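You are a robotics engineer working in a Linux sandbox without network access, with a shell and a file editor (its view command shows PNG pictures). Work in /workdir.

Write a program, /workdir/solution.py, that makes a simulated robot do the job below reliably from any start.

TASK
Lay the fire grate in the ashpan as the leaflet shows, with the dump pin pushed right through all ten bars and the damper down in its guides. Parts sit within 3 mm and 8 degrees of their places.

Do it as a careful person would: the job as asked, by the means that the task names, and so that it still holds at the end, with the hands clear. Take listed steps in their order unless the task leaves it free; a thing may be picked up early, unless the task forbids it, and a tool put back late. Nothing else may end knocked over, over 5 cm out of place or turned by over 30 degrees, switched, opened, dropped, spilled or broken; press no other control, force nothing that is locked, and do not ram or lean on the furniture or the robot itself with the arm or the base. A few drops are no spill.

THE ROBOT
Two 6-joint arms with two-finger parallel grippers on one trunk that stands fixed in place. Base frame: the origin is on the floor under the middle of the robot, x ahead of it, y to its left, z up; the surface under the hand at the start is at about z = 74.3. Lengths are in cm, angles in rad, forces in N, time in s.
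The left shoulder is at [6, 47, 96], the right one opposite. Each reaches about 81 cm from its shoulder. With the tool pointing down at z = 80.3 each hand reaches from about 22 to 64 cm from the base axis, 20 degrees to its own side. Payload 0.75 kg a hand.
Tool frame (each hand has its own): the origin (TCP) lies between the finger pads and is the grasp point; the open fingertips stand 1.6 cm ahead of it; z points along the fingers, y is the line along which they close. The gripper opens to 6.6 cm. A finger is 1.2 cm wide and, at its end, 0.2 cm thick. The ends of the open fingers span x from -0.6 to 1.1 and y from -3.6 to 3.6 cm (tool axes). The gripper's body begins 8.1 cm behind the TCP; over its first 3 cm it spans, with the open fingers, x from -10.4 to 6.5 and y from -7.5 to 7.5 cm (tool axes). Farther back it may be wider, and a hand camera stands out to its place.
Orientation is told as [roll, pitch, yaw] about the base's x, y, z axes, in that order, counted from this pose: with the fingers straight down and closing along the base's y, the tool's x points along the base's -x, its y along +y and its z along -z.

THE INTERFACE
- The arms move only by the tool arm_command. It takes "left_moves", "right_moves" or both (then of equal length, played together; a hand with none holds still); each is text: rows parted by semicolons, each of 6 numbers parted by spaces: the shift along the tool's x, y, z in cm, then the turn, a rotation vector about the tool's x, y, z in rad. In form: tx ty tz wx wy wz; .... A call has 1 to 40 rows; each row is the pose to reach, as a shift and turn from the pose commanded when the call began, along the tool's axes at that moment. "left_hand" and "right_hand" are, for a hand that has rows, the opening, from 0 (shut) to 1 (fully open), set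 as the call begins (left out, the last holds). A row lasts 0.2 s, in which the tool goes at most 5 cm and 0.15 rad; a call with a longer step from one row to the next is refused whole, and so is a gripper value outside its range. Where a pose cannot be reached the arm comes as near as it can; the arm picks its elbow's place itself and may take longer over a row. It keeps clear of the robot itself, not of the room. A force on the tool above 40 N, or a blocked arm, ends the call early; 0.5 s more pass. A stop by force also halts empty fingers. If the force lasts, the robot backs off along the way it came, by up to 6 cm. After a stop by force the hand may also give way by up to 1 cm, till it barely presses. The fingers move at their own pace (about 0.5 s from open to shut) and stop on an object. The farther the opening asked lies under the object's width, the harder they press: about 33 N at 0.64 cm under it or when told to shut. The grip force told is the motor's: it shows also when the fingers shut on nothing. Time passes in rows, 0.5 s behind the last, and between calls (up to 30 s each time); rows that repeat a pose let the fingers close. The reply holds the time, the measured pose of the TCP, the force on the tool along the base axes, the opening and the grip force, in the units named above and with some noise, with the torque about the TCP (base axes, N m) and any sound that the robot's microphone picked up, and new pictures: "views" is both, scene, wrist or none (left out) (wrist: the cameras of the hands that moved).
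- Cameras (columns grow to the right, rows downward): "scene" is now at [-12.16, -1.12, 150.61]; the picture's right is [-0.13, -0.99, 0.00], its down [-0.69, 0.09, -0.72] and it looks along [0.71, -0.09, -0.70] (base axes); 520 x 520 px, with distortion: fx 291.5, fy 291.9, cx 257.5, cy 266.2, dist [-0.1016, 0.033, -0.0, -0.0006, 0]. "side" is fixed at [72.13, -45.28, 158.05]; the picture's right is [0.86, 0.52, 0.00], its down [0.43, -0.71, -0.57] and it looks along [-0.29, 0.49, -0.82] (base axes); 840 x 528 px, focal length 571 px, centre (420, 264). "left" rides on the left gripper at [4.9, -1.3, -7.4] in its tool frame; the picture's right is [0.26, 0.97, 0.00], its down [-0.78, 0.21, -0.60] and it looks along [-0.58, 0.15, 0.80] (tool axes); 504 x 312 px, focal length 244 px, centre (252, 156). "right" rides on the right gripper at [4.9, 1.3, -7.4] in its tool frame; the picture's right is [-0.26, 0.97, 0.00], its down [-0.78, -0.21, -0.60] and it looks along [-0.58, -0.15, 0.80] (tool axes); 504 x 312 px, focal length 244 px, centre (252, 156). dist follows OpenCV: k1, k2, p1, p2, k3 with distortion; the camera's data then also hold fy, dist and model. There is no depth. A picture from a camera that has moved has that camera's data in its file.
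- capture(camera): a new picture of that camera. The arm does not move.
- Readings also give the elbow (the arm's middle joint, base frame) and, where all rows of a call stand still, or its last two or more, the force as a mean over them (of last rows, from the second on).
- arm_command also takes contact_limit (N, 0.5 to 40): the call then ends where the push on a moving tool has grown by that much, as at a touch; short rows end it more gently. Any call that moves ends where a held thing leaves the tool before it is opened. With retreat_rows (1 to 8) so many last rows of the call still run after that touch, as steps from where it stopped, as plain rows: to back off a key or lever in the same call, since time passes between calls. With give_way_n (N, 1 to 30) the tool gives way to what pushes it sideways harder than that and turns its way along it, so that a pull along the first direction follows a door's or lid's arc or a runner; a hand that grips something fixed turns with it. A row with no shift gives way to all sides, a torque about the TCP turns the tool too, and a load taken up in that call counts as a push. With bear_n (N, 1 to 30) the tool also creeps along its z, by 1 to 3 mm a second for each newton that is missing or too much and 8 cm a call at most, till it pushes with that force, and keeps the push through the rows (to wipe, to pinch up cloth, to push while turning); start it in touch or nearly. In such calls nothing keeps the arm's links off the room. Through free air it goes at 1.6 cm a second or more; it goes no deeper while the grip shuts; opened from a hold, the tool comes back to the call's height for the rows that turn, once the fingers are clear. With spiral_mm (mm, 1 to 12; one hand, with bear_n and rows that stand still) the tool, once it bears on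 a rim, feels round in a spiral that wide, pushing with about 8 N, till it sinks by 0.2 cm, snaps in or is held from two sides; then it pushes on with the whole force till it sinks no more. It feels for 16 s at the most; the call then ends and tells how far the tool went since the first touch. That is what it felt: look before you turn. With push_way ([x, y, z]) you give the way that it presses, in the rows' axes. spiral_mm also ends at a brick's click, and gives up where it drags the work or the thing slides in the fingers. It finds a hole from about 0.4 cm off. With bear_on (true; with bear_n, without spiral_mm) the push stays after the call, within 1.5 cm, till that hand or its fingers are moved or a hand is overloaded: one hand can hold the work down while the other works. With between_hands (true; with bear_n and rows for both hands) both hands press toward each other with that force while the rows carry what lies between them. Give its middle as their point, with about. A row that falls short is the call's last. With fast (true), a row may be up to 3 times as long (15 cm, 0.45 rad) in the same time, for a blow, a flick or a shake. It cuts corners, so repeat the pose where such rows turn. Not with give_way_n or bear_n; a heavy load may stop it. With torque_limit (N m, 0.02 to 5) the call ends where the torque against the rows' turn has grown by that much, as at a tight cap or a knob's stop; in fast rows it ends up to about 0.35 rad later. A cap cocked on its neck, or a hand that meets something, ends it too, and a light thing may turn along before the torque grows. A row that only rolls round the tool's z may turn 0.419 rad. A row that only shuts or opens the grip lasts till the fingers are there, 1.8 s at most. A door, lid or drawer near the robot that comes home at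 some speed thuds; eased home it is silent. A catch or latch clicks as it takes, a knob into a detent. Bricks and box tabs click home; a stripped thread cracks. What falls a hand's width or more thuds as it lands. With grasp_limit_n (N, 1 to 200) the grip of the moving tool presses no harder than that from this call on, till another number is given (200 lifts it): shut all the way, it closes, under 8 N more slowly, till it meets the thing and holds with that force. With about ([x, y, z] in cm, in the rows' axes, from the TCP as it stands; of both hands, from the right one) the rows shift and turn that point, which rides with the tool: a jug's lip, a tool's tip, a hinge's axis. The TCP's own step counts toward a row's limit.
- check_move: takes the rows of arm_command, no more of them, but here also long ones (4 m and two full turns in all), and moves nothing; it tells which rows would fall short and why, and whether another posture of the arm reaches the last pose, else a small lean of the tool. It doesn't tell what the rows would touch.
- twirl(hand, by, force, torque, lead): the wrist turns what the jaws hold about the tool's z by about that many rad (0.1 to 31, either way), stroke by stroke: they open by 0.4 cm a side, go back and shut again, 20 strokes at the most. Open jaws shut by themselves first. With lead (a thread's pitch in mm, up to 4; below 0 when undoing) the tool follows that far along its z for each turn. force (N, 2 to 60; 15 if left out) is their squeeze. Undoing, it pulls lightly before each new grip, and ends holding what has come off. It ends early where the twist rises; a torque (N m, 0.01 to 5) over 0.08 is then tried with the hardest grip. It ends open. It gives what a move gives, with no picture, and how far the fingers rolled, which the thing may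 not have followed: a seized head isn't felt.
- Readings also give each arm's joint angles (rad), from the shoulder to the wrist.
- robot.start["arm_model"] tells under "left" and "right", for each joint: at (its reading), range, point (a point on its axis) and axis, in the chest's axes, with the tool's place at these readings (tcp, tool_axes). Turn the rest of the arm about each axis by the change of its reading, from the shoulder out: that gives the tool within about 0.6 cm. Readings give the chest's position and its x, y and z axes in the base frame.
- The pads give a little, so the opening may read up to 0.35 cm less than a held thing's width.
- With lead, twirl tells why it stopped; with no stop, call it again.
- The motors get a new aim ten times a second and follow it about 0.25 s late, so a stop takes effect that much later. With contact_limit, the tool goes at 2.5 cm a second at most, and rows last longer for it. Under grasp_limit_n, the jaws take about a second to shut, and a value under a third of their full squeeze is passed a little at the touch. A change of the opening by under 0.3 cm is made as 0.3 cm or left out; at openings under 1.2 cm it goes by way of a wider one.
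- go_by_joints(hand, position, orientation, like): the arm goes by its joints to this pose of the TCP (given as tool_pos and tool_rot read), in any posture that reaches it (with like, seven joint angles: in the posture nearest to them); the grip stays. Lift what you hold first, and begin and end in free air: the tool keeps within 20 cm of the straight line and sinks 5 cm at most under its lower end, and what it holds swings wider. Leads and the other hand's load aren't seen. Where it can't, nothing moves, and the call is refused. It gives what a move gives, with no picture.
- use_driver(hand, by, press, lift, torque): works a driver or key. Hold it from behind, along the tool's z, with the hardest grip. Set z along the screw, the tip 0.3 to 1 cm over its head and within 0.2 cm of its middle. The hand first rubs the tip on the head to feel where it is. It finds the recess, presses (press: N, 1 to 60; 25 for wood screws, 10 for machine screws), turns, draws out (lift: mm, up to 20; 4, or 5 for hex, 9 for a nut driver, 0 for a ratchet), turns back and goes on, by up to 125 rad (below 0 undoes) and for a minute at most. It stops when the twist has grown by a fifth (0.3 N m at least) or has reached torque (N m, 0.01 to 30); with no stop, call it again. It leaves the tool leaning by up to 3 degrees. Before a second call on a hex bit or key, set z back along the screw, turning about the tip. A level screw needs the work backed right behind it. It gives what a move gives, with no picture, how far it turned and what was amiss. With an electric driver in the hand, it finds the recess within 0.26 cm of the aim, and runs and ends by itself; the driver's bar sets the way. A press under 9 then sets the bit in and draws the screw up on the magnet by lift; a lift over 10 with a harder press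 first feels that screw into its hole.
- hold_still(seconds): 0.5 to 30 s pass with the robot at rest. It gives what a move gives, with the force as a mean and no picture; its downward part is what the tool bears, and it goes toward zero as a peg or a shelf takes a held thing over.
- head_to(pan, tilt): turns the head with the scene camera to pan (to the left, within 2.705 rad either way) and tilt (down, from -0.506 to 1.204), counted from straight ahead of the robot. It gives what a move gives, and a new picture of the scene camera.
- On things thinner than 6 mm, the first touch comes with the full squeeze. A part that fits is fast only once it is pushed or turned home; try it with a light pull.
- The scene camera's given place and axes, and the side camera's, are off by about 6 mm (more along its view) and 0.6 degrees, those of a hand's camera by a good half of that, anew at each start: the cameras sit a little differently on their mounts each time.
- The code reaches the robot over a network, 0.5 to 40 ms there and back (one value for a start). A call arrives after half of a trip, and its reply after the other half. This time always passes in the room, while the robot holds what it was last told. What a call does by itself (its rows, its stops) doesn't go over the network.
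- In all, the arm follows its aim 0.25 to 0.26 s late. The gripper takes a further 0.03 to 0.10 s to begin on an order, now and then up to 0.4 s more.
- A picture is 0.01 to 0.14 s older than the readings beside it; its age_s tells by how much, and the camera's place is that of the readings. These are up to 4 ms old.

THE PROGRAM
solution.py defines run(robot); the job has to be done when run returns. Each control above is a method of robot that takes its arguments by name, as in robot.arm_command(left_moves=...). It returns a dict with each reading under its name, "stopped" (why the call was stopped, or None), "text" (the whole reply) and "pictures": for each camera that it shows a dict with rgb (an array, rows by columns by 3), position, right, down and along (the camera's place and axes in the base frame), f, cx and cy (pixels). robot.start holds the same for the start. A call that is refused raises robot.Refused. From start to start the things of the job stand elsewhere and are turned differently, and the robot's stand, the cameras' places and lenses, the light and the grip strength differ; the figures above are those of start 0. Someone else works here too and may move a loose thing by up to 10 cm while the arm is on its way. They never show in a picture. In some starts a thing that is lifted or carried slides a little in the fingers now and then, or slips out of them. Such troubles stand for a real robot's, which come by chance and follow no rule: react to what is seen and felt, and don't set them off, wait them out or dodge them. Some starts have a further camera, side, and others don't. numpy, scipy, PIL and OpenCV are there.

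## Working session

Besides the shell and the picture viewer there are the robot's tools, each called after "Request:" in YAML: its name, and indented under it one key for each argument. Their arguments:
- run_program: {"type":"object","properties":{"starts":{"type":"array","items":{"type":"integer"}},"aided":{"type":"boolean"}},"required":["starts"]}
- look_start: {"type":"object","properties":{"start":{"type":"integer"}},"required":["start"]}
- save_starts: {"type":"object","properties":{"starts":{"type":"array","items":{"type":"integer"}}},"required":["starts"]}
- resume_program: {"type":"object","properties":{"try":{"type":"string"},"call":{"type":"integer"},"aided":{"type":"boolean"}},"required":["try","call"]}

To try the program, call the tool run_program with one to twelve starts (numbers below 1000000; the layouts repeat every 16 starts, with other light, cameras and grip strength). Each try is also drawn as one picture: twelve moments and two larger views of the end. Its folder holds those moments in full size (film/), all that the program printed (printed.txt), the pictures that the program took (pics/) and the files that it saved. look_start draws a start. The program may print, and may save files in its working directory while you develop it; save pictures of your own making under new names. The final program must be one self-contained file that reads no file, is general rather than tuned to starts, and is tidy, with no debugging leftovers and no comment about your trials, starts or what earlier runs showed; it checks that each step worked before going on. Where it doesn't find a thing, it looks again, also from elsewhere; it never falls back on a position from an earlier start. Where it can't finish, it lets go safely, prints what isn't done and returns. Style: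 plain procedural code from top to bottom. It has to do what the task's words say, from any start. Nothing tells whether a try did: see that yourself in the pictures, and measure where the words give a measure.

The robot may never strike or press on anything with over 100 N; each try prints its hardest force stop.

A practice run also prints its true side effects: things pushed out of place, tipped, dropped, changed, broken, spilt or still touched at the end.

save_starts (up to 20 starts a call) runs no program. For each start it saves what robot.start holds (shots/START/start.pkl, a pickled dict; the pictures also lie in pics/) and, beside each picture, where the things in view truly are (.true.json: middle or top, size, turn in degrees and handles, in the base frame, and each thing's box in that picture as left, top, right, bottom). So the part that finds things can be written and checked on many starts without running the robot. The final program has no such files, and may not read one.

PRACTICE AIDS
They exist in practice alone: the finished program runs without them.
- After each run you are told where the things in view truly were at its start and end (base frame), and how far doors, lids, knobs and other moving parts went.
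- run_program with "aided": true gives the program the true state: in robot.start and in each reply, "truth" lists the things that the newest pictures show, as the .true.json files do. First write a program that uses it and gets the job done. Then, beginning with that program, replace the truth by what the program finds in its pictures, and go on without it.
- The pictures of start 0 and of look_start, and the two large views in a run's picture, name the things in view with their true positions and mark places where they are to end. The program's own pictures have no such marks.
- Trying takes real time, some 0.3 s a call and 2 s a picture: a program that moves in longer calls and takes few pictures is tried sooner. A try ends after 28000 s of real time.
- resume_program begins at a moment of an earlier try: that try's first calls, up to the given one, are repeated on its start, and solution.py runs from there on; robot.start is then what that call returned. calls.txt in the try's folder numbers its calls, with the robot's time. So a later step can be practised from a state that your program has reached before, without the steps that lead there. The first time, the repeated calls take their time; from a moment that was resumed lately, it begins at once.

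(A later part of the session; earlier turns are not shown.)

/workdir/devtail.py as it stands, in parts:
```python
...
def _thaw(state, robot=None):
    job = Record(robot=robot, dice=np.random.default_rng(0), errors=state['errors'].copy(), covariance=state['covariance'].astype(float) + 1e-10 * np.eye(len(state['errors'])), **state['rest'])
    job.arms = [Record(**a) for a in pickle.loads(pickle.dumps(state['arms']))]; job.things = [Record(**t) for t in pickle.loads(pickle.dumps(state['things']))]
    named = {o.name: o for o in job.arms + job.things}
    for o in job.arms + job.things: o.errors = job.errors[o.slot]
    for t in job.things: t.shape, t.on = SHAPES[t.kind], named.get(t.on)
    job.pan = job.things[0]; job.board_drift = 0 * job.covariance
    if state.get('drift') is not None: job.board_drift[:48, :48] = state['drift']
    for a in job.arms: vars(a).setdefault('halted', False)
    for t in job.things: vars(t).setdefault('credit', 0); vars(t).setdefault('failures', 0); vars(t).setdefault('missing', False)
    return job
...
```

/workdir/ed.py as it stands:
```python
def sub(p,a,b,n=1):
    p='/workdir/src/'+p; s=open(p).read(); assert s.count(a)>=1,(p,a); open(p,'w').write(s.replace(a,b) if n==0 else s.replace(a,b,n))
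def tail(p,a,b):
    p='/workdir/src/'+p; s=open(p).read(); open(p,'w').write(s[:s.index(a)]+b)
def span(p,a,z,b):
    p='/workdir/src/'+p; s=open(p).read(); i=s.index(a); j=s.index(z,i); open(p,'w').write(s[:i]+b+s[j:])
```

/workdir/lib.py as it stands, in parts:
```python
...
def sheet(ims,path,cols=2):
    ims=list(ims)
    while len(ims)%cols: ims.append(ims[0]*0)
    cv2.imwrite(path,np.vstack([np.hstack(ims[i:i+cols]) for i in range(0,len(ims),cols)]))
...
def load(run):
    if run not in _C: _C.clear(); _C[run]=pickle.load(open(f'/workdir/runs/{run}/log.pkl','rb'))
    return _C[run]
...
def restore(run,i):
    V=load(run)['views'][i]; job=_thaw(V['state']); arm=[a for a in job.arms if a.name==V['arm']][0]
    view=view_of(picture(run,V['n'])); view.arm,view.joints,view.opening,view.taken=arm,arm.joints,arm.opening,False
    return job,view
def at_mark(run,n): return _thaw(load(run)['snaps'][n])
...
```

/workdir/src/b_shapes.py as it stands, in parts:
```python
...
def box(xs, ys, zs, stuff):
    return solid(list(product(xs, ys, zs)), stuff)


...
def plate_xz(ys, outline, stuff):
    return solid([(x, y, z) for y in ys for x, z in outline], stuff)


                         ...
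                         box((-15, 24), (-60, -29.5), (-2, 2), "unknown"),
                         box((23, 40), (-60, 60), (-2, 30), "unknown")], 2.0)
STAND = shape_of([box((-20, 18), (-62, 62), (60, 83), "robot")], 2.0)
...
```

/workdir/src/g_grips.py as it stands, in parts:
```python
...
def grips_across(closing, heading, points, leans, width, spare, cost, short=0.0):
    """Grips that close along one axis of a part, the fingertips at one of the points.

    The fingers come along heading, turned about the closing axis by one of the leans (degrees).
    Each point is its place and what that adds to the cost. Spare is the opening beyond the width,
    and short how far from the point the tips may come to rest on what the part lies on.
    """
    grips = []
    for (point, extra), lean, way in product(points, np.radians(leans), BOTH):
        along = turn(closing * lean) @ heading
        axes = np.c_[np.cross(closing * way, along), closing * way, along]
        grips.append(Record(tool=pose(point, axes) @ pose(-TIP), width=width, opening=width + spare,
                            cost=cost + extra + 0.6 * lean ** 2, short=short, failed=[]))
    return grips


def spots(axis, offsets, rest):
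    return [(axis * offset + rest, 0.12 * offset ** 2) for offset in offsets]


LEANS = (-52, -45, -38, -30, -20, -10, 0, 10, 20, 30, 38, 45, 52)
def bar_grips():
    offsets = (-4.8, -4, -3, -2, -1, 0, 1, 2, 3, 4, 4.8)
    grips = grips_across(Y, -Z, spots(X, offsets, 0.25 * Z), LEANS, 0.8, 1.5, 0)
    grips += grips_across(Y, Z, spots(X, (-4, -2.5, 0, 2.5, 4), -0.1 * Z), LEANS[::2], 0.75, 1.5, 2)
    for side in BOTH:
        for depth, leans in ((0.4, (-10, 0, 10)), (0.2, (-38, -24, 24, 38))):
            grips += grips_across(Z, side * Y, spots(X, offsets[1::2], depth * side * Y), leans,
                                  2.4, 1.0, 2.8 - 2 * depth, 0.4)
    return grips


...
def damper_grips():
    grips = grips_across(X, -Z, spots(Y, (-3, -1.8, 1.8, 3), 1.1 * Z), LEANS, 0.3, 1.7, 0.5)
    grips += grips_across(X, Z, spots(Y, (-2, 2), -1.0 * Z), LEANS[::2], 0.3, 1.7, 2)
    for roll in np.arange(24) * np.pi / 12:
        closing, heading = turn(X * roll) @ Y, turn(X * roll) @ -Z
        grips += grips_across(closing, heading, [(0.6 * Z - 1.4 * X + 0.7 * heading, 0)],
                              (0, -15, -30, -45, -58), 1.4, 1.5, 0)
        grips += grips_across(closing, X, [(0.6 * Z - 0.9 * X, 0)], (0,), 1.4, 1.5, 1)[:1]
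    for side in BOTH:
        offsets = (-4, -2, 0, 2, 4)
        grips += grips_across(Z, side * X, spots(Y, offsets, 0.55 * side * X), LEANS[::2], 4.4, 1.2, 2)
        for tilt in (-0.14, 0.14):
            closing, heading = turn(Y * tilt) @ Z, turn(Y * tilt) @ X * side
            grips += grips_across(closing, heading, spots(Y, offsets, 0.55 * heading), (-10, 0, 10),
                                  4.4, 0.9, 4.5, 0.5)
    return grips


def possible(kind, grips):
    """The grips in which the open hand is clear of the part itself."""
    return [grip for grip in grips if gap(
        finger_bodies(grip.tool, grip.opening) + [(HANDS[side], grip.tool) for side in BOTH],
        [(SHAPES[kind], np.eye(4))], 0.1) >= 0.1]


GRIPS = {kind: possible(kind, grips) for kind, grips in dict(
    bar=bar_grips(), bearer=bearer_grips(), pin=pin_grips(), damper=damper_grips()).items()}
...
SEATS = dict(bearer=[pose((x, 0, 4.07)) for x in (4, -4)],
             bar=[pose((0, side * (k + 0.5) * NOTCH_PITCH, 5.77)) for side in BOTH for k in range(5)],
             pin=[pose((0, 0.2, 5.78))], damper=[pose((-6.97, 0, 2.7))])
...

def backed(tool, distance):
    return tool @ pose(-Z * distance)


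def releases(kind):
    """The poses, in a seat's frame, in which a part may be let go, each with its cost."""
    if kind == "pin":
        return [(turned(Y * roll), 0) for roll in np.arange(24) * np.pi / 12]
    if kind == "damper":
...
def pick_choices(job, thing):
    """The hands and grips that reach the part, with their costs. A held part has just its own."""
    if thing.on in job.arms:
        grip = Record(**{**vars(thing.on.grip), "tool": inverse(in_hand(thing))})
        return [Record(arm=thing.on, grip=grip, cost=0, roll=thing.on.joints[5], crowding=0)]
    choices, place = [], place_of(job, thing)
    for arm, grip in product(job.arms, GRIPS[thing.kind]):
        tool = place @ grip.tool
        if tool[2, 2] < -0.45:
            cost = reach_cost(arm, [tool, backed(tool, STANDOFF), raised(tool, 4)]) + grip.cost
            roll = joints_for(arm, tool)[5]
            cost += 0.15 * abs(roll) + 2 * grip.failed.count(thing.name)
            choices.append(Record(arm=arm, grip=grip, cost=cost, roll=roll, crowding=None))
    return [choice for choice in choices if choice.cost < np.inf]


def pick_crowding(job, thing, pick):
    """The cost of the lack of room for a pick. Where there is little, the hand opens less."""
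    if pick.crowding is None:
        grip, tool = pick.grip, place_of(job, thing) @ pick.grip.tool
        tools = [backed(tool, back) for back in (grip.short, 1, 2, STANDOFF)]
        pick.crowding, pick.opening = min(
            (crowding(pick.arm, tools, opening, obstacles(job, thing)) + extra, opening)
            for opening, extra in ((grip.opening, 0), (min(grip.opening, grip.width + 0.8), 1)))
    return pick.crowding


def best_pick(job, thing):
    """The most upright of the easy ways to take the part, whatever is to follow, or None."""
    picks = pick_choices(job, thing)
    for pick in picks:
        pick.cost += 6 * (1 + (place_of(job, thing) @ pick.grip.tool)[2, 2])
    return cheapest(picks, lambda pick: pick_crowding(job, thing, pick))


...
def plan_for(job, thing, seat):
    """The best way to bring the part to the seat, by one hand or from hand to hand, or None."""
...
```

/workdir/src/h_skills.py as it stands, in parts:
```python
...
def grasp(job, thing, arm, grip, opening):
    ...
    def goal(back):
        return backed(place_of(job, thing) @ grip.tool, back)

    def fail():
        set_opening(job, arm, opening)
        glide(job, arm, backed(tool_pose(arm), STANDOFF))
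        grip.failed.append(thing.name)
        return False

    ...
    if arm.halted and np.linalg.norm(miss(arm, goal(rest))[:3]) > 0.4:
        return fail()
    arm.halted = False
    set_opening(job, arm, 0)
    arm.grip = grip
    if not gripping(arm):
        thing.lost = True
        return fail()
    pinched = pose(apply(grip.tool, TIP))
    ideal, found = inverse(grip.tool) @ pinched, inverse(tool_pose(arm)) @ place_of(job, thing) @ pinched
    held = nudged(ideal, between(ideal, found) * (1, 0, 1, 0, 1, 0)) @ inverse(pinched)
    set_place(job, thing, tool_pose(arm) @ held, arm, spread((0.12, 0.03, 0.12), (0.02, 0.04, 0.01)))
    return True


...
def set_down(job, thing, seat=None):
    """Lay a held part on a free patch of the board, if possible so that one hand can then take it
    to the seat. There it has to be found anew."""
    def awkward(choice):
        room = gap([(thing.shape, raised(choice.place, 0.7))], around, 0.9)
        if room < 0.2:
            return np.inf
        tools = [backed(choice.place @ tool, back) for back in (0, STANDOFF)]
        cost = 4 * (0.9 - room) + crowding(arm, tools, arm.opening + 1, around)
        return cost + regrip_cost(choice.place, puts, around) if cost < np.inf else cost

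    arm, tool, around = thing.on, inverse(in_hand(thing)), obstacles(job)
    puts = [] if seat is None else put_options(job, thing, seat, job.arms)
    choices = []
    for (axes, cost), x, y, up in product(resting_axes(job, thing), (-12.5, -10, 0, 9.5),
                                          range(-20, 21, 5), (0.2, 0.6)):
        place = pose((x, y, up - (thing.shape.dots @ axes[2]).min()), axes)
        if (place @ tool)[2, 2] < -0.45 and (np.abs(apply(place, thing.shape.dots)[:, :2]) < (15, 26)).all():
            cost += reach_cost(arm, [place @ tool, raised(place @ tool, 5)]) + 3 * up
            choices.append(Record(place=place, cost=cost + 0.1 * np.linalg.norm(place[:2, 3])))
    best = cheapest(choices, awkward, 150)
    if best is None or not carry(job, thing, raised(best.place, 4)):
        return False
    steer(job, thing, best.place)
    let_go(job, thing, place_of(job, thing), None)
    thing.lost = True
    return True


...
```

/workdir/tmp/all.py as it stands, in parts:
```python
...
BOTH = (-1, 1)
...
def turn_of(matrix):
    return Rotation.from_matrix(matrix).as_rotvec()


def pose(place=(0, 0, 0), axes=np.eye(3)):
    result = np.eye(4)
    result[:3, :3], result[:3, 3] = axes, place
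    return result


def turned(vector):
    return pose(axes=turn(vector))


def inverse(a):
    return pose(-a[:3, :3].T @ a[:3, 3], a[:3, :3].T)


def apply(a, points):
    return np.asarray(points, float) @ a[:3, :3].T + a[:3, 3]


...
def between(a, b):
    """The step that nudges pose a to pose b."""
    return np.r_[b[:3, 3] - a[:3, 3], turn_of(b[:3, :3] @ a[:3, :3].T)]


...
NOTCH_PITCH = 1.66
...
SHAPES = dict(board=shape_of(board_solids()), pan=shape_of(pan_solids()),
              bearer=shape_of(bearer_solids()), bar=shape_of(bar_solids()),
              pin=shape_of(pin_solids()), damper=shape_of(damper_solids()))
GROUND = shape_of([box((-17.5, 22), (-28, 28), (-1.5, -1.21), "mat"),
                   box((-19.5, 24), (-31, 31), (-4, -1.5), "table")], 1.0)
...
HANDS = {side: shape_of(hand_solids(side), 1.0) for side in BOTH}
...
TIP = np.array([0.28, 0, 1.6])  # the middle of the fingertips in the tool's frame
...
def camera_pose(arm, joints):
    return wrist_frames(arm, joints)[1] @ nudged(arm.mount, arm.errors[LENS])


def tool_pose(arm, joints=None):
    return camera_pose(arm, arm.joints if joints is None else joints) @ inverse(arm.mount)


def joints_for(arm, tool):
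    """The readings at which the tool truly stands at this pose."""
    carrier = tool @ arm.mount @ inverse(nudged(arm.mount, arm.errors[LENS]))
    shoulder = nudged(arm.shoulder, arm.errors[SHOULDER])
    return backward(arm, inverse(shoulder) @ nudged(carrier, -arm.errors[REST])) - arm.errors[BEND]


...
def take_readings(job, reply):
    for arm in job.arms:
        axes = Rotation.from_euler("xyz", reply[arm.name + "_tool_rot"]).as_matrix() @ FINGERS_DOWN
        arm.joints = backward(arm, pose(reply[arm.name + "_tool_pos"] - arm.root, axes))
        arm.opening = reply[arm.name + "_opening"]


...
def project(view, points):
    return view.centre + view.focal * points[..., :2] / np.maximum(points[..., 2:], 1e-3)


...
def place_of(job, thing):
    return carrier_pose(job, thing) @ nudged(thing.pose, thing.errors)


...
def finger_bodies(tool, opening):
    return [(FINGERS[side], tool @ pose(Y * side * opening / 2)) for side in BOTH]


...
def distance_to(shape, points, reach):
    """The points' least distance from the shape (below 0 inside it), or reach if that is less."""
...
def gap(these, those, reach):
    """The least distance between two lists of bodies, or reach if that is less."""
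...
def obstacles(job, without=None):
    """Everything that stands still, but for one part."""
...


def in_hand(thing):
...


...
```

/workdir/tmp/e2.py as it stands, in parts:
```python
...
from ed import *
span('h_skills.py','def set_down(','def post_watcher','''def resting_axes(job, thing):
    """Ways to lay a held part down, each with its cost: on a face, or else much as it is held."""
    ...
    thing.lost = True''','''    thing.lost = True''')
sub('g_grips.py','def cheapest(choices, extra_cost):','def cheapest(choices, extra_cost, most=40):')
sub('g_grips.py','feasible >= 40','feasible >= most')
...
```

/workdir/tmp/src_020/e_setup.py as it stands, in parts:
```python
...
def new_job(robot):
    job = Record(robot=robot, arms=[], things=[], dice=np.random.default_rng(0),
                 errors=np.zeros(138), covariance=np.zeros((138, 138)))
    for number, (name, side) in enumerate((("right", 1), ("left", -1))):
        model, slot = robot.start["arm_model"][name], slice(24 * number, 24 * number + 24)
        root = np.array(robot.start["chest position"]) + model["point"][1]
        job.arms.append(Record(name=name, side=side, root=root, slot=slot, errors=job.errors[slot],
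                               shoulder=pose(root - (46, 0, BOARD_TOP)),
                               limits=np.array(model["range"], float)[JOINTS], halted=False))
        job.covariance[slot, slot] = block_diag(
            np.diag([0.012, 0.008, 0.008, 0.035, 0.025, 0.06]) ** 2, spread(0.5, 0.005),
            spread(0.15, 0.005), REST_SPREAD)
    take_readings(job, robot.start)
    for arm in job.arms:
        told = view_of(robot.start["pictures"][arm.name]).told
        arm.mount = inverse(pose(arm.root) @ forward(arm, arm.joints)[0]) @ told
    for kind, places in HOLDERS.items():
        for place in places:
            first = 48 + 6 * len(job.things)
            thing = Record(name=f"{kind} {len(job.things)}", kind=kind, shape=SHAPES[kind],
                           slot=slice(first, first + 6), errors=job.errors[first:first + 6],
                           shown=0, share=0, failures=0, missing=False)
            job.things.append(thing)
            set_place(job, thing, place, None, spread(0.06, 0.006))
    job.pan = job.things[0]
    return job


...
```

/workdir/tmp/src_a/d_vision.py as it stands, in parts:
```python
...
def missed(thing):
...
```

View /workdir/tmp/m.png

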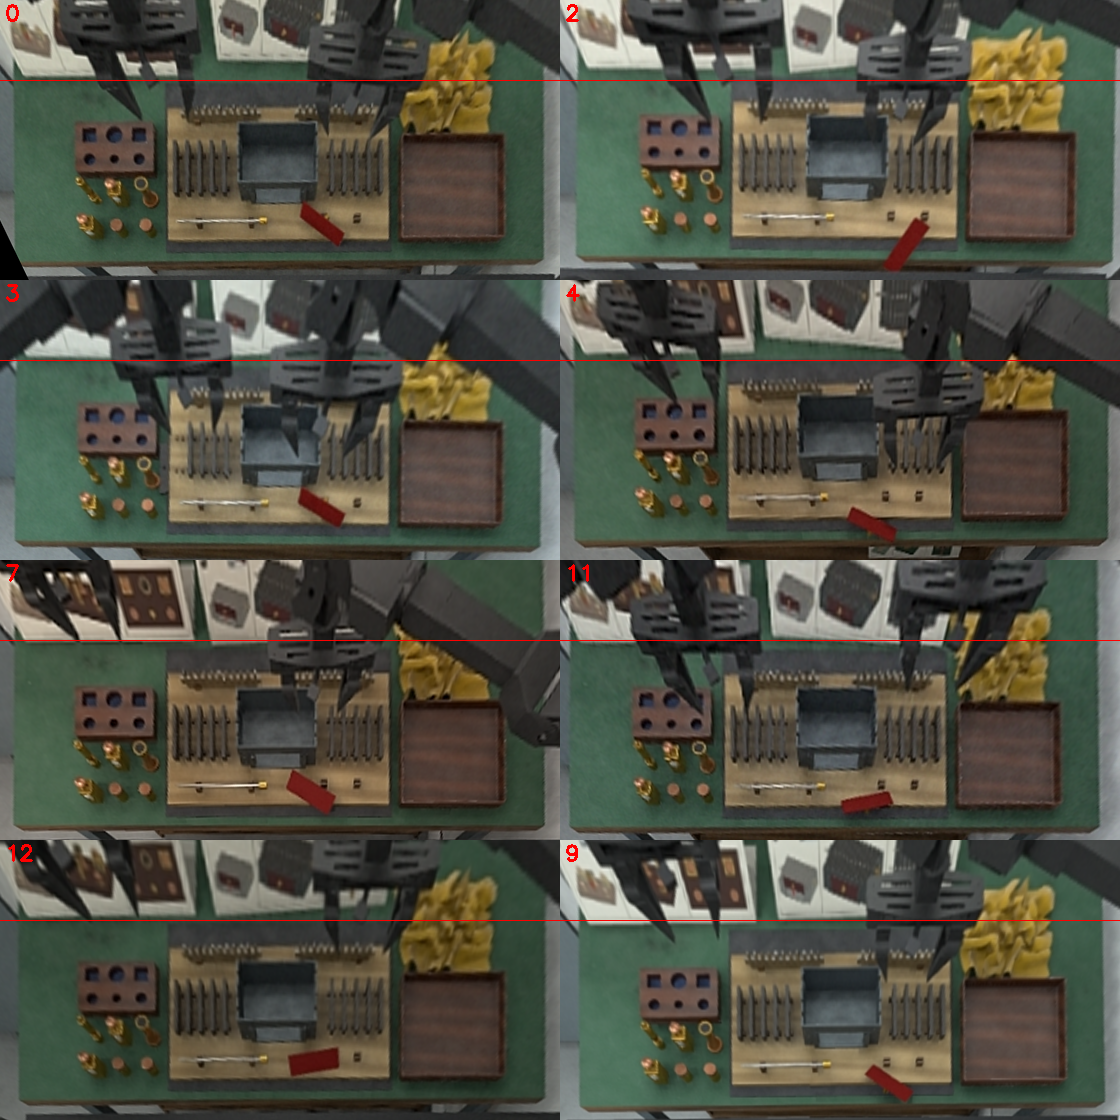

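```bash
cd /workdir && python - <<'E'
from ed import *
sub('b_shapes.py','''                         box((23, 40), (-60, 60), (-2, 30), "unknown")], 2.0)''','''                         plate_xz((-60, 60), [(24.5, -2), (36, 26), (45, 26), (45, -2)], "unknown")], 2.0)''')
E
cat runs/023_start43/printed.txt | cut -c1-110 | head -40; awk '$1>=392 && $1<=412' runs/023_start43/trace.txt | cut -c1-200
```

```text
search damper 14 True [-15.858  -7.401   0.832   0.117  -1.196   0.177] [(449, 958, -0.12), (448, 959, -0.12),
damper 14 False 12.3 rl 
search damper 14 True [-15.839  -6.846   0.826   0.015  -1.2     0.028] [(464, 1036, -0.13), (463, 1037, -0.13
damper 14 False 12.6 rl 
search damper 14 True [-15.839  -6.729   0.833   0.01   -1.198   0.022] [(477, 1040, -0.13), (476, 1040, -0.13
damper 14 False 12.9 rl 
search damper 14 True [-15.835  -6.229   0.826   0.008  -1.198   0.017] [(477, 1038, -0.13), (476, 1038, -0.13
damper 14 False 12.9 rl 
search damper 14 True [-15.836  -6.118   0.829  -0.016  -1.197  -0.017] [(476, 1035, -0.13), (476, 1036, -0.13
damper 14 False 13.2 rl 
search damper 14 True [-15.84   -6.021   0.833  -0.033  -1.197  -0.04 ] [(476, 1037, -0.13), (475, 1037, -0.13
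damper 14 False 13.1 rl 
search damper 14 True [-15.842  -5.837   0.836  -0.046  -1.196  -0.057] [(462, 1035, -0.14), (461, 1035, -0.14
damper 14 False 13.3 rl 
search damper 14 True [-15.833  -5.772   0.828  -0.03   -1.196  -0.038] [(479, 1038, -0.14), (479, 1037, -0.14
damper 14 False 13.6 rl 
search damper 14 True [-15.836  -5.666   0.832  -0.026  -1.196  -0.03 ] [(484, 1035, -0.13), (482, 1035, -0.13
damper 14 False 13.6 rl 
search damper 14 True [-15.837  -5.454   0.823  -0.033  -1.197  -0.041] [(473, 1031, -0.14), (472, 1032, -0.14
damper 14 False 13.7 rl 
search damper 14 True [-15.838  -5.308   0.83   -0.024  -1.196  -0.026] [(479, 1035, -0.14), (478, 1035, -0.14
damper 14 False 14.0 rl 
search damper 14 True [-15.836  -5.123   0.83   -0.01   -1.197  -0.006] [(467, 1032, -0.14), (467, 1032, -0.14
damper 14 False 13.0 rl 
search damper 14 True [-0.579  5.208  8.367 -0.618 -0.736 -1.292] [(314, 788, -0.12), (277, 907, -0.1), (242, 
The grate is laid, the pin pushed through and the damper down.
392 lr lay/push_pin/spot LOOK 391 #200  [-0.   -0.01 -0.  ] [-0.02 -0.02  0.01] 0:83/428 1:62/24 2:86/53 3:98/68 4:95/67 5:93/80 6:94/115 7:87/104 8:92/82 9:92/71 10:98/60 11:98/56 12:88/34 13:64/34
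392       moved pin 13 to [-0.     0.147  5.788 -0.001 -0.     0.001] 
392 pin 13 True 0.4 rr [ 0.02 -0.09  0.02]
392 MARK stock cpu 142
394 l grasp/travel/go_to 33 tip [-24.4   44.94  25.35] miss [-0.   -0.01 -0.4 ] [-2 12  5  3 -3  1] o 6.58 t 612.3 
395 r grasp/travel/go_to 20 tip [-15.28  -7.3    3.28] miss [-0.04 -0.02 -0.06] [-1 -1  4  3 -4  1] o 5.28 t 617.3 
396 r lay/grasp/spot LOOK 396 #202  [-0.02 -0.02 -0.01] 0:50/51 14:100/98
397 r lay/grasp/glide 4 tip [-15.55  -7.31   1.65] miss [-0.13 -0.08 -0.01] [ 1 -2  6  0 -1  3] o 5.28 t 619.3 
398 r lay/grasp/spot LOOK 398 #203  [-0.01 -0.02 -0.  ] 14:99/101
399 r lay/grasp/glide 3 tip [-15.94  -7.52   0.64] miss [ 0.03  0.1  -0.08] [  0   7 -10   3   8  -2] o 5.28 t 621.1 
400 r assemble/lay/grasp open 0 -> 3.96 force 19.5
401 r lay/lift/glide 7 tip [-16.2   -7.33   4.32] miss [ 0.22 -0.08  0.42] [ -3 -13   5  -4  -4   1] o 0.0 t 629.5 
401 MARK search damper 14 cpu 147
402 r look_at/travel/go_to 7 tip [-12.59 -17.66  15.22] miss [-0.07  0.05 -0.23] [ 2 11 -7  0  9  2] o 6.6 t 632.0 
403 r take_stock/search/views_round LOOK 403 #204  [-0.03  0.   -0.  ] 0:84/105 1:86/22 3:100/40 4:100/49 5:98/55 6:100/64 7:100/59 8:100/32 9:100/24 13:70/20
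405 r look_at/travel/go_to 22 tip [-26.79  -5.28  14.89] miss [-0.01  0.03  0.09] [ 4 -1 -1 -7  2  7] o 6.6 t 638.6 
406 r take_stock/search/views_round LOOK 406 #205  [ 0.01 -0.01  0.  ] 0:82/109
407 r look_at/travel/go_to 12 tip [-23.26 -15.48  15.3 ] miss [-0.07 -0.03 -0.32] [-3 10  0  9  1 -8] o 6.6 t 642.5 
408 r take_stock/search/views_round LOOK 408 #206  [-0.   -0.02 -0.01] 0:77/110 3:100/27 4:100/25 5:100/21 8:100/27 9:96/27 10:96/27 11:96/27 12:91/23
409 r look_at/travel/go_to 17 tip [-14.59  -5.57  18.57] miss [-0.02 -0.    0.19] [ 0 -6  3  0 -2  0] o 6.6 t 647.2 
410 r take_stock/search/views_round LOOK 410 #207  [ 0.   -0.   -0.04] 0:84/125 1:75/37 2:81/37 3:85/56 4:100/40 5:93/49 6:93/46 7:85/48 13:78/23
412 r look_at/travel/go_to 26 tip [-15.02 -10.81   9.89] miss [ 0.1  -0.09 -0.07] [-2  3 -2 -2  2  2] o 6.6 t 660.1 
```

```bash
cd /workdir && cat > x3.py <<'E'
from lib import *
import re
for run in sys.argv[1:]:
    D=load(run); T=open(f'runs/{run}/trace.txt').read().split('\n')
    print('==',run)
    for i,l in enumerate(T):
        if 'grasp open 0 ->' in l:
            n=int(l.split()[0]); V=[k for k,v in enumerate(D['views']) if v['n']<n][-1]; job=_thaw(D['views'][V]['state']) if False else None
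            import lib
            job=lib._thaw(D['views'][V]['state']); arm=[a for a in job.arms if a.name[0]==l.split()[1]][0]; d=job.things[14]
            if d.on is not None: continue
            lib.take_readings(job,D['log'][n-1]['r']); tool=tool_pose(arm)
            rel=inverse(place_of(job,d))@tool
            if np.linalg.norm(apply(rel,TIP))>7: continue
            tips=apply(tool,[TIP+Y*2.2,TIP-Y*2.2]); 
            print(n,l.split('open 0')[1],'head',rel[:3,2].round(2),'tips(part)',apply(rel,[TIP+Y*2.2,TIP-Y*2.2]).round(2).tolist(),'z',tips[:,2].round(2),'then',re.findall(r' o ([\d.]+)',T[i+1]+T[i+2])[:1], between(np.eye(4),place_of(job,d)).round(2) if n<420 or run[-2:]!='43' else '')
E
python x3.py 023_start43 022_start2 022_start4 022_start9 | cut -c1-220
```

```text
== 023_start43
400  -> 3.96 force 19.5 head [-0.99  0.   -0.14] tips(part) [[-0.5, -0.06, 2.2], [0.13, -0.07, -2.16]] z [1.12 0.17] then ['0.0'] [-15.86  -7.43   0.81   0.12  -1.21   0.18]
424  -> 3.44 force 20.2 head [-0.99  0.   -0.14] tips(part) [[-0.42, -0.02, 2.01], [0.22, -0.02, -2.35]] z [1.15 0.17] then ['5.34'] 
451  -> 1.68 force 20.4 head [-0.99  0.01 -0.14] tips(part) [[0.59, 0.29, -1.72], [-0.02, 0.25, 2.63]] z [0.73 1.74] then ['5.28'] 
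480  -> 3.14 force 19.7 head [-0.99  0.   -0.14] tips(part) [[-0.42, 2.09, 2.2], [0.18, 2.07, -2.16]] z [1.19 0.18] then ['5.34'] 
506  -> 3.34 force 19.9 head [-0.99  0.   -0.14] tips(part) [[0.19, 1.95, -2.2], [-0.43, 1.94, 2.15]] z [0.18 1.18] then ['5.34'] 
532  -> 3.22 force 19.9 head [-0.97  0.18 -0.14] tips(part) [[-0.32, -0.04, 2.15], [0.29, -0.04, -2.21]] z [1.31 0.28] then ['5.32'] 
557  -> 3.16 force 20.2 head [-0.99  0.01 -0.14] tips(part) [[-0.35, -2.0, 2.17], [0.27, -2.0, -2.19]] z [1.27 0.26] then ['5.28'] 
582  -> 3.5 force 19.8 head [-0.98  0.17 -0.14] tips(part) [[-0.31, -2.16, 2.16], [0.31, -2.15, -2.19]] z [1.32 0.3 ] then ['5.3'] 
608  -> 3.12 force 20.0 head [-0.97  0.17 -0.14] tips(part) [[0.28, -0.08, -2.18], [-0.36, -0.09, 2.18]] z [0.27 1.26] then ['5.32'] 
635  -> 3.22 force 20.1 head [-0.99 -0.   -0.14] tips(part) [[0.19, -1.99, -2.22], [-0.42, -1.99, 2.13]] z [0.17 1.19] then ['5.32'] 
662  -> 3.08 force 20.9 head [-0.97  0.18 -0.14] tips(part) [[0.27, -2.09, -2.21], [-0.36, -2.09, 2.14]] z [0.26 1.26] then ['5.28'] 
688  -> 4.28 force 20.2 head [-0.99  0.01 -0.15] tips(part) [[-0.45, -3.97, 2.04], [0.19, -3.98, -2.31]] z [1.14 0.15] then ['4.3'] 
733  -> 0.26 force 19.9 head [ 0.    0.62 -0.79] tips(part) [[2.17, -2.92, 1.12], [-2.23, -2.93, 1.1]] z [10.78  7.34] then ['0.24'] 
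== 022_start2
447  -> 4.33 force 29.7 head [-0.61  0.79  0.  ] tips(part) [[-0.6, 0.06, -2.24], [-0.61, 0.05, 2.16]] z [ 1.23 -0.37] then ['4.33'] [-19.01 -14.43   0.81   0.45  -2.19   1.34]
== 022_start4
459  -> 4.28 force 32.9 head [-0.99 -0.01 -0.14] tips(part) [[-0.72, 1.95, 2.24], [-0.12, 1.96, -2.12]] z [0.86 0.18] then ['4.28'] [-18.31  -7.95   0.55  -0.06  -1.29  -0.41]
== 022_start9
407  -> 4.35 force 25.3 head [-0.94  0.34 -0.  ] tips(part) [[-0.54, -3.93, 2.22], [-0.53, -3.94, -2.18]] z [ 1.17 -0.44] then ['4.35'] [-16.63 -11.6    0.84  -0.36  -1.16  -0.52]
```

```bash
cd /workdir && cat > x4.py <<'E'
from lib import *
for run,m in (('023_start43',392),):
    job=at_mark(run,m); d=job.things[14]; P=place_of(job,d); dots=apply(P,d.shape.dots)
    for nm,sh in (('board',SHAPES['board']),('ground',GROUND)):
        ds=np.array([distance_to(sh,p[None],1) for p in dots]); k=np.argsort(ds)[:4]; print(nm,ds[k],d.shape.dots[k].tolist(),dots[k].round(2).tolist())
ims=[]
D=load('023_start43')
for i in (203,205,206,208):
    job,view=restore('023_start43',i); d=job.things[14]
    cam=camera_pose(view.arm,view.arm.joints); c=project(view,apply(inverse(cam),[(-15.85,-7,0.8)]))[0].astype(int)
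    im=cv2.copyMakeBorder(view.rgb[...,::-1],100,100,100,100,0)[c[1]+100-70:c[1]+100+70,c[0]+100-100:c[0]+100+100]
    ims.append(cv2.resize(im[::-1,::-1],None,fx=3,fy=3,interpolation=cv2.INTER_CUBIC))
sheet(ims,'tmp/m.png')
E
python x4.py
```

```text
board [-0.125 -0.122 -0.119 -0.116] [[-0.15, 5.6, -2.2], [-0.15, 5.2, -2.2], [-0.15, 4.8, -2.2], [-0.15, 4.4, -2.2]] [[-15.01, -1.57, -0.13], [-14.93, -1.96, -0.12], [-14.85, -2.36, -0.12], [-14.76, -2.75, -0.12]]
ground [-0.033 -0.012 -0.008  0.051] [[-2.25, -0.0, 0.1], [-2.25, 0.25, 0.167], [-2.25, -0.25, 0.167], [-2.25, 0.433, 0.35]] [[-16.7, -7.65, -1.24], [-16.81, -7.42, -1.22], [-16.71, -7.91, -1.22], [-17.01, -7.27, -1.16]]
```

View /workdir/tmp/m.png

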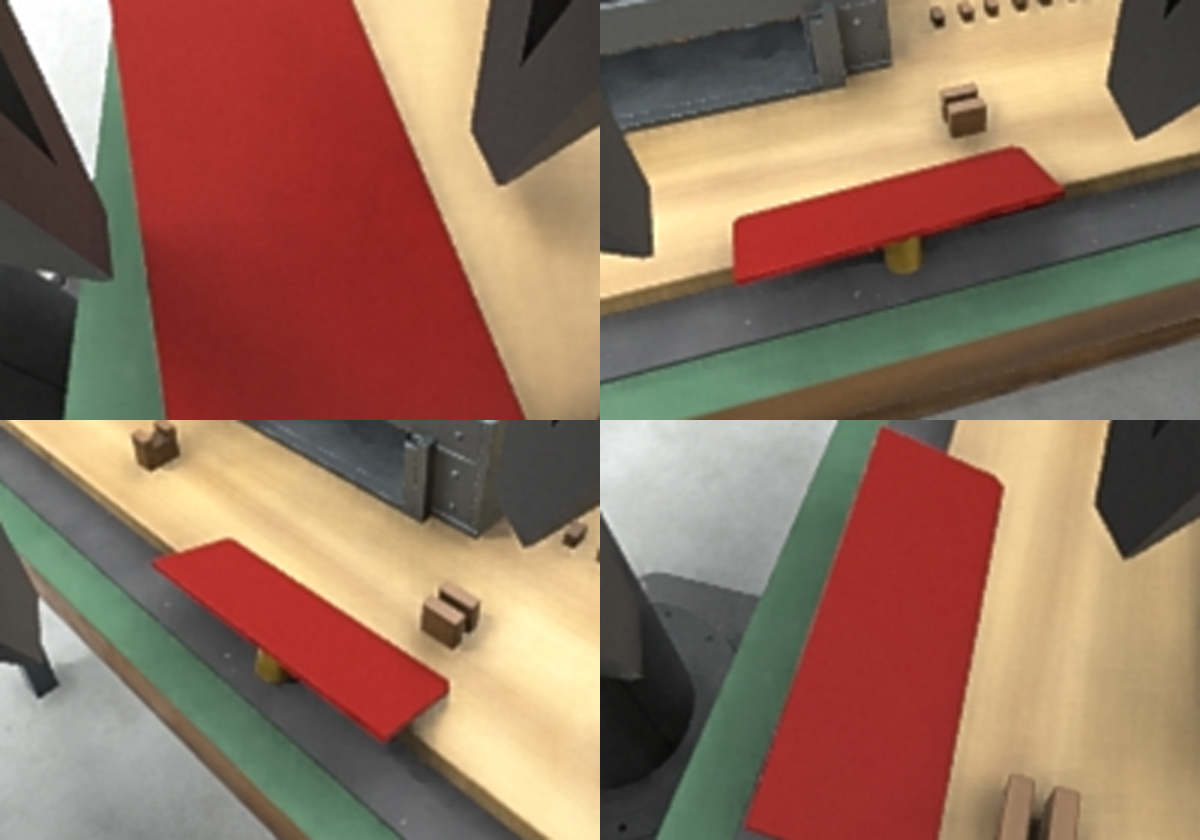

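```bash
cd /workdir && cp -r src tmp/src_023 && python - <<'E'
from ed import *
sub('g_grips.py','''                            cost=cost + extra + 0.6 * lean ** 2, short=short, failed=[]))''','''                            cost=cost + extra + 0.6 * lean ** 2, short=short, rock=np.eye(4)))''')
sub('g_grips.py','''    for side in BOTH:
        for depth, leans in ((0.35, (-10, 0, 10)), (0.15, (-38, -24, 24, 38))):
''','''    for side in BOTH:
        grips += grips_across(Y, side * X, spots(Y, teeth, 0.25 * side * X + 1.5 * Z), LEANS[::2],
                              2 * NOTCH_PITCH + 0.7, 0.65, 3.5, 0.4)
        for depth, leans in ((0.35, (-10, 0, 10)), (0.15, (-38, -24, 24, 38))):
''')
sub('g_grips.py','''            grips += grips_across(closing, heading, spots(Y, offsets, 0.55 * heading), (-10, 0, 10),
                                  4.4, 0.9, 4.5, 0.5)
''','''            grips += grips_across(closing, heading, spots(Y, offsets, 0.55 * heading), (-10, 0, 10),
                                  4.4, 0.9, 6, 0.5)
    for angle in (0.25, 0.45):  # these rock a damper that lies on its knob up on its foot
        rock = pose(-2.2 * Z) @ turned(Y * angle) @ pose(2.2 * Z)
        for grip in grips_across(X, -Z, spots(Y, (-2.6, 2.6), 0.9 * Z), LEANS[::2], 0.3, 1.7 + 9 * angle,
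                                 3 + 4 * angle):
            grip.tool, grip.rock = rock @ grip.tool, rock
            grips.append(grip)
''')
sub('g_grips.py','''            cost += 0.15 * abs(roll) + 2 * grip.failed.count(thing.name)
''','''            cost += 0.15 * abs(roll) + sum(2 * (g is grip) + (g.width == grip.width) for g in thing.missed)
''')
sub('h_skills.py','grip.failed.append(thing.name)','thing.missed.append(grip)',0)
sub('e_setup.py','failures=0, missing=False)','failures=0, missed=[], missing=False)')
sub('h_skills.py','''    pinched = pose(apply(grip.tool, TIP))
    ideal, found = inverse(grip.tool) @ pinched, inverse(tool_pose(arm)) @ place_of(job, thing) @ pinched
''','''    square, place = inverse(grip.rock) @ grip.tool, place_of(job, thing) @ grip.rock
    pinched = pose(apply(square, TIP))
    ideal, found = inverse(square) @ pinched, inverse(tool_pose(arm)) @ place @ pinched
''')
E
sed -i "s/vars(t).setdefault('missing', False)/vars(t).setdefault('missing', False); vars(t).setdefault('missed', [])/" devtail.py
cat > x5.py <<'E'
from lib import *
def show(job,thing,seat):
    t0=time.time(); plan=plan_for(job,thing,seat)
    if not plan: print('  no plan',time.time()-t0); return
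    g=plan.pick.grip; tool=place_of(job,thing)@g.tool
    print('  cost',round(plan.cost,1),plan.pick.arm.name,plan.put.arm.name,'w',g.width,'open',plan.pick.opening,'rock',turn_of(g.rock[:3,:3])[1].round(2),'head',tool[:3,2],'tip',apply(tool,TIP),'crowd',round(plan.pick.crowding,1),'j',joints_for(plan.pick.arm,tool),round(time.time()-t0,1))
if __name__=='__main__':
  print({k:len(v) for k,v in GRIPS.items()})
  job=at_mark('023_start32',137); job.things[2].lost=False; show(job,job.things[2],SEATS['bearer'][1])
  for run,m in (('023_start43',392),('022_start2',440),('022_start4',452),('022_start9',400),('023_start39',400),('023_start44',400),('023_start37',400)):
    D=load(run); ms=[k for k in D['snaps'] if k<=m and D['snaps'][k]['things'][14]['on'] is None]; job=at_mark(run,max(ms)); print(run,max(ms)); show(job,job.things[14],SEATS['damper'][0])
E
python x5.py
```

```text
{'bar': 496, 'bearer': 514, 'pin': 384, 'damper': 661}
  cost 10.6 left right w 3.8 open 4.8 rock 0.0 head [ 0.051 -0.407 -0.912] tip [15.486 15.428  0.15 ] crowd 0.9 j [ 0.395  1.133  0.701  0.43   1.098 -1.387] 1.7
023_start43 392
  cost 13.8 right left w 4.4 open 5.300000000000001 rock 0.0 head [-0.21  -0.051 -0.976] tip [-15.952  -7.485   0.292] crowd 1.5 j [ 0.833  0.751  1.429  0.1    1.154 -0.943] 3.9
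022_start2 386
  cost 8.5 right left w 4.4 open 5.6000000000000005 rock 0.0 head [ 0.073  0.352 -0.933] tip [-18.564 -14.426   0.462] crowd 0.0 j [0.773 0.304 2.366 0.905 0.261 0.203] 1.6
022_start4 449
  cost 11.6 left right w 0.3 open 6.05 rock 0.45 head [ 0.734 -0.131 -0.667] tip [-19.417 -10.562   1.516] crowd 0.0 j [ 1.26   0.931  1.268 -1.04   0.861  0.085] 3.7
022_start9 399
  cost 10.5 right left w 4.4 open 5.6000000000000005 rock 0.0 head [-0.084  0.478 -0.874] tip [-19.156 -14.747   0.307] crowd 1.3 j [ 0.765  0.412  2.229  1.148  0.466 -1.179] 2.3
023_start39 340
  cost 8.2 right left w 0.3 open 2.0 rock 0.0 head [-0.262  0.756 -0.599] tip [-15.144 -10.813   2.302] crowd 0.3 j [ 0.645  0.672  1.875  1.467  0.911 -1.225] 4.3
023_start44 372
  cost 10.6 right left w 0.3 open 1.1 rock 0.0 head [-0.693  0.395 -0.603] tip [-11.918 -11.382   2.281] crowd 2.7 j [ 0.641  0.999  1.145  0.836  1.493 -1.168] 4.2
023_start37 362
  cost 1.9 right right w 1.4 open 2.9 rock 0.0 head [-0.268 -0.037 -0.963] tip [-12.981 -12.39    1.583] crowd 1.0 j [0.816 0.7   1.486 0.197 1.167 0.581] 0.5
```

```bash
cd /workdir && python - <<'E'
from ed import *
span('g_grips.py','    for angle in (0.25, 0.45):','    return grips','''    # A plate that leans too flat on its knob is taken by its faces at a steeper slant. The lower
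    # finger then rocks it up on its foot.
    for grip, angle in product(by_faces, (0.25, 0.45)):
        grips.append(Record(**{**vars(grip), "rock": pose(-2.2 * Z) @ turned(Y * angle) @ pose(2.2 * Z),
                               "opening": grip.opening + 9 * angle, "cost": grip.cost + 2 + 4 * angle}))
''')
sub('g_grips.py','''    grips = grips_across(X, -Z, spots(Y, (-3, -1.8, 1.8, 3), 1.1 * Z), LEANS, 0.3, 1.7, 0.5)
    grips += grips_across(X, Z,''','''    by_faces = grips_across(X, -Z, spots(Y, (-3, -1.8, 1.8, 3), 1.1 * Z), LEANS, 0.3, 1.7, 0.5)
    grips = by_faces + grips_across(X, Z,''')
span('g_grips.py','def possible(','GRIPS =','''def possible(kind, grips):
    """The grips in which the open hand is clear of the part itself."""
    return [grip for grip in grips if gap(
        finger_bodies(grip.tool, grip.opening) + [(HANDS[side], grip.tool) for side in BOTH],
        [(SHAPES[kind], inverse(grip.rock))], 0.1) >= 0.1]


''')
sub('g_grips.py','''def backed(tool, distance):
    return tool @ pose(-Z * distance)
''','''def backed(tool, distance):
    return tool @ pose(-Z * distance)


def tool_on(job, thing, grip):
    """Where the tool has to stand to close on the part with this grip."""
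    return place_of(job, thing) @ grip.rock @ grip.tool
''')
sub('g_grips.py','''    choices, place = [], place_of(job, thing)
    for arm, grip in product(job.arms, GRIPS[thing.kind]):
        tool = place @ grip.tool
''','''    choices = []
    for arm, grip in product(job.arms, GRIPS[thing.kind]):
        tool = tool_on(job, thing, grip)
''')
sub('g_grips.py','grip, tool = pick.grip, place_of(job, thing) @ pick.grip.tool','grip, tool = pick.grip, tool_on(job, thing, pick.grip)')
sub('g_grips.py','(1 + (place_of(job, thing) @ pick.grip.tool)[2, 2])','(1 + tool_on(job, thing, pick.grip)[2, 2])')
sub('g_grips.py','''            for opening, extra in ((grip.opening, 0), (min(grip.opening, grip.width + 0.8), 1)))''','''            for opening, extra in ((grip.opening, 0), (grip.least, 1)))''')
sub('g_grips.py','''                            cost=cost + extra + 0.6 * lean ** 2, short=short, rock=np.eye(4)))''','''                            least=width + min(spare, 0.8), short=short, rock=np.eye(4),
                            cost=cost + extra + 0.6 * lean ** 2))''')
span('g_grips.py','    for grip, angle in product(by_faces','    return grips','''    for grip, angle in product(by_faces, (0.25, 0.45)):
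        rock = pose(-2.2 * Z) @ turned(Y * angle) @ pose(2.2 * Z)
        grips.append(varied(grip, rock=rock, opening=grip.opening + 9 * angle,
                            least=grip.least + 9 * angle, cost=grip.cost + 2 + 4 * angle))
''')
sub('g_grips.py','''def spots(axis''','''def varied(record, **changes):
    return Record(**{**vars(record), **changes})


def spots(axis''')
sub('g_grips.py','''Record(**{**vars(thing.on.grip), "tool": inverse(in_hand(thing))})''','''varied(thing.on.grip, tool=inverse(in_hand(thing)))''')
sub('h_skills.py','backed(place_of(job, thing) @ grip.tool, back)','backed(tool_on(job, thing, grip), back)')
sub('h_skills.py','''    square, place = inverse(grip.rock) @ grip.tool, place_of(job, thing) @ grip.rock
    pinched = pose(apply(square, TIP))
    ideal, found = inverse(square) @ pinched, inverse(tool_pose(arm)) @ place @ pinched
''','''    pinched = pose(apply(grip.tool, TIP))
    ideal = inverse(grip.tool) @ pinched
    found = inverse(tool_pose(arm)) @ tool_on(job, thing, grip) @ ideal
''')
E
sed -i 's/tool=place_of(job,thing)@g.tool/tool=tool_on(job,thing,g)/' x5.py; python x5.py; cat > x6.py <<'E'
from lib import *
job=at_mark('023_start43',392); thing=job.things[14]; seat=SEATS['damper'][0]
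print(len([g for g in GRIPS['damper'] if g.rock[0,2]]))
P=[p for p in pick_choices(job,thing) if p.grip.rock[0,2]]
for p in sorted(P,key=lambda p:p.cost)[:25]:
    t=tool_on(job,thing,p.grip); around=obstacles(job,thing); tools=[backed(t,b) for b in (0,1,2,3)]
    print(p.arm.name,round(p.cost,1),round(pick_crowding(job,thing,p),1),p.grip.rock[0,2].round(2),t[:3,2],apply(t,TIP),joints_for(p.arm,t).round(1),[round(float(gap([b for t in tools for b in finger_bodies(t,p.grip.least)],[o],0.35)),2) for o in around[:4]],[round(float(gap([(HANDS[p.arm.side],t) for t in tools],[o],1.5)),2) for o in around[:4]])
E
python x6.py
```

```text
{'bar': 496, 'bearer': 514, 'pin': 384, 'damper': 813}
  cost 10.6 left right w 3.8 open 4.8 rock 0.0 head [ 0.051 -0.407 -0.912] tip [15.486 15.428  0.15 ] crowd 0.9 j [ 0.395  1.133  0.701  0.43   1.098 -1.387] 1.7
023_start43 392
  cost 12.4 right left w 0.3 open 6.05 rock 0.45 head [ 0.257  0.855 -0.451] tip [-15.445 -10.426   2.467] crowd 0.2 j [0.524 0.609 2.349 2.268 0.987 2.479] 5.2
022_start2 386
  cost 8.5 right left w 4.4 open 5.6000000000000005 rock 0.0 head [ 0.073  0.352 -0.933] tip [-18.564 -14.426   0.462] crowd 0.0 j [0.773 0.304 2.366 0.905 0.261 0.203] 2.1
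022_start4 449
  cost 11.3 left right w 0.3 open 4.25 rock 0.25 head [ 0.256 -0.853 -0.456] tip [-18.061  -5.123   2.139] crowd 0.1 j [ 0.788  0.751  1.892  2.5    0.701 -0.823] 5.8
022_start9 399
  cost 10.5 right left w 4.4 open 5.6000000000000005 rock 0.0 head [-0.084  0.478 -0.874] tip [-19.156 -14.747   0.307] crowd 1.3 j [ 0.765  0.412  2.229  1.148  0.466 -1.179] 5.0
023_start39 340
  cost 8.2 right left w 0.3 open 2.0 rock 0.0 head [-0.262  0.756 -0.599] tip [-15.144 -10.813   2.302] crowd 0.3 j [ 0.645  0.672  1.875  1.467  0.911 -1.225] 6.5
023_start44 372
  cost 10.6 right left w 0.3 open 1.1 rock 0.0 head [-0.693  0.395 -0.603] tip [-11.918 -11.382   2.281] crowd 2.7 j [ 0.641  0.999  1.145  0.836  1.493 -1.168] 6.4
023_start37 362
  cost 1.9 right right w 1.4 open 2.9 rock 0.0 head [-0.268 -0.037 -0.963] tip [-12.981 -12.39    1.583] crowd 1.0 j [0.816 0.7   1.486 0.197 1.167 0.581] 0.8
208
right 4.0 inf 0.25 [ 0.828 -0.01  -0.561] [-16.84   -5.818   1.929] [ 1.3  0.7  1.9 -1.5  0.9  0.9] [0.35, 0.35, 0.35, 0.35] [1.5, 1.5, 1.5, -2.26]
left 4.0 inf 0.25 [ 0.826 -0.182 -0.534] [-16.84   -5.818   1.929] [ 1.4  1.1  1.  -1.2  1.   0.5] [0.35, 0.35, 0.35, 0.35] [1.5, 1.5, 1.5, -2.3]
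right 4.1 inf 0.25 [ 0.828 -0.01  -0.561] [-16.107  -9.342   1.957] [ 1.3  0.6  2.1 -1.6  0.9  1. ] [0.35, 0.35, 0.35, 0.35] [1.5, 1.5, 1.5, -1.53]
right 4.1 inf 0.25 [ 0.805  0.163 -0.571] [-16.84   -5.818   1.929] [ 1.3  0.6  2.1 -1.8  0.8  1.1] [0.35, 0.35, 0.35, 0.35] [1.5, 1.5, 1.5, -2.33]
right 4.1 inf 0.25 [ 0.826 -0.182 -0.534] [-16.84   -5.818   1.929] [ 1.3  0.8  1.8 -1.3  1.1  0.7] [0.35, 0.35, 0.35, 0.35] [1.5, 1.5, 1.5, -2.27]
right 4.1 inf 0.25 [ 0.805  0.163 -0.571] [-16.107  -9.342   1.957] [ 1.2  0.6  2.2 -1.9  0.8  1.2] [0.35, 0.35, 0.35, 0.35] [1.5, 1.5, 1.5, -1.59]
right 4.1 inf 0.25 [ 0.826 -0.182 -0.534] [-16.107  -9.342   1.957] [ 1.3  0.7  1.9 -1.4  1.1  0.8] [0.35, 0.35, 0.35, 0.35] [1.5, 1.5, 1.5, -1.53]
right 4.1 inf 0.25 [ 0.757  0.33  -0.564] [-16.84   -5.818   1.929] [ 1.2  0.6  2.2 -2.2  0.8  1.4] [0.35, 0.35, 0.35, 0.35] [1.5, 1.5, 1.5, -2.0]
right 4.1 inf 0.25 [ 0.757  0.33  -0.564] [-16.107  -9.342   1.957] [ 1.1  0.6  2.3 -2.3  0.8  1.5] [0.35, 0.35, 0.35, 0.35] [1.5, 1.5, 1.5, -1.26]
right 4.1 inf 0.25 [ 0.799 -0.349 -0.491] [-16.84   -5.818   1.929] [ 1.3  0.9  1.6 -1.1  1.3  0.6] [0.35, 0.35, 0.35, 0.35] [1.5, 1.5, 1.5, -2.22]
left 4.1 inf 0.25 [ 0.799 -0.349 -0.491] [-16.107  -9.342   1.957] [ 1.4  1.1  1.  -1.4  0.8  0.6] [0.35, 0.35, 0.35, 0.35] [1.5, 1.5, 1.5, -1.57]
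right 4.1 inf 0.25 [ 0.757  0.33  -0.564] [-16.107  -9.342   1.957] [ 1.1  0.6  2.3 -2.3  0.8 -1.6] [0.35, 0.35, 0.35, 0.35] [1.5, 1.5, 1.5, -1.14]
right 4.2 inf 0.25 [ 0.799 -0.349 -0.491] [-16.107  -9.342   1.957] [ 1.3  0.8  1.7 -1.2  1.2  0.7] [0.35, 0.35, 0.35, 0.35] [1.5, 1.5, 1.5, -1.48]
right 4.2 inf 0.25 [ 0.757  0.33  -0.564] [-16.84   -5.818   1.929] [ 1.2  0.6  2.2 -2.2  0.8 -1.7] [0.35, 0.35, 0.35, 0.35] [1.5, 1.5, 1.5, -1.87]
right 4.2 inf 0.25 [ 0.805  0.163 -0.571] [-16.107  -9.342   1.957] [ 1.2  0.6  2.2 -1.9  0.8 -1.9] [0.35, 0.35, 0.35, 0.35] [1.5, 1.5, 1.5, -1.52]
left 4.2 inf 0.25 [ 0.799 -0.349 -0.491] [-16.84   -5.818   1.929] [ 1.4  1.   1.3 -1.5  0.8  0.8] [0.35, 0.35, 0.35, 0.35] [1.5, 1.5, 1.5, -2.3]
right 4.2 inf 0.25 [ 0.687  0.488 -0.539] [-16.84   -5.818   1.929] [ 1.1  0.6  2.3 -2.6  0.8 -1.4] [0.35, 0.35, 0.35, 0.35] [1.5, 1.5, 1.5, -1.11]
right 4.2 inf 0.25 [ 0.805  0.163 -0.571] [-16.84   -5.818   1.929] [ 1.3  0.6  2.1 -1.8  0.8 -2. ] [0.35, 0.35, 0.35, 0.35] [1.5, 1.5, 1.5, -2.25]
right 4.2 inf 0.25 [ 0.687  0.488 -0.539] [-16.84   -5.818   1.929] [ 1.1  0.6  2.3 -2.6  0.8  1.7] [0.35, 0.35, 0.35, 0.35] [1.5, 1.5, 1.5, -1.28]
right 4.2 inf 0.25 [ 0.828 -0.01  -0.561] [-16.107  -9.342   1.957] [ 1.3  0.6  2.1 -1.6  0.9 -2.1] [0.35, 0.35, 0.35, 0.35] [1.5, 1.5, 1.5, -1.5]
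right 4.2 inf 0.25 [ 0.828 -0.01  -0.561] [-16.84   -5.818   1.929] [ 1.3  0.7  2.  -1.5  0.9 -2.2] [0.35, 0.35, 0.35, 0.35] [1.5, 1.5, 1.5, -2.24]
right 4.3 inf 0.25 [ 0.826 -0.182 -0.534] [-16.107  -9.342   1.957] [ 1.3  0.7  1.9 -1.4  1.1 -2.3] [0.35, 0.35, 0.35, 0.35] [1.5, 1.5, 1.5, -1.56]
right 4.3 inf 0.25 [ 0.826 -0.182 -0.534] [-16.84   -5.818   1.929] [ 1.3  0.8  1.8 -1.3  1.1 -2.4] [0.35, 0.35, 0.35, 0.35] [1.5, 1.5, 1.5, -2.3]
left 4.3 inf 0.25 [ 0.826 -0.182 -0.534] [-16.84   -5.818   1.929] [ 1.4  1.1  1.1 -1.3  1.  -2.6] [0.35, 0.35, 0.35, 0.35] [1.5, 1.5, 1.5, -2.27]
left 4.4 inf 0.25 [ 0.799 -0.349 -0.491] [-16.84   -5.818   1.929] [ 1.4  1.   1.3 -1.5  0.8 -2.3] [0.35, 0.35, 0.35, 0.35] [1.5, 1.5, 1.5, -2.22]
```

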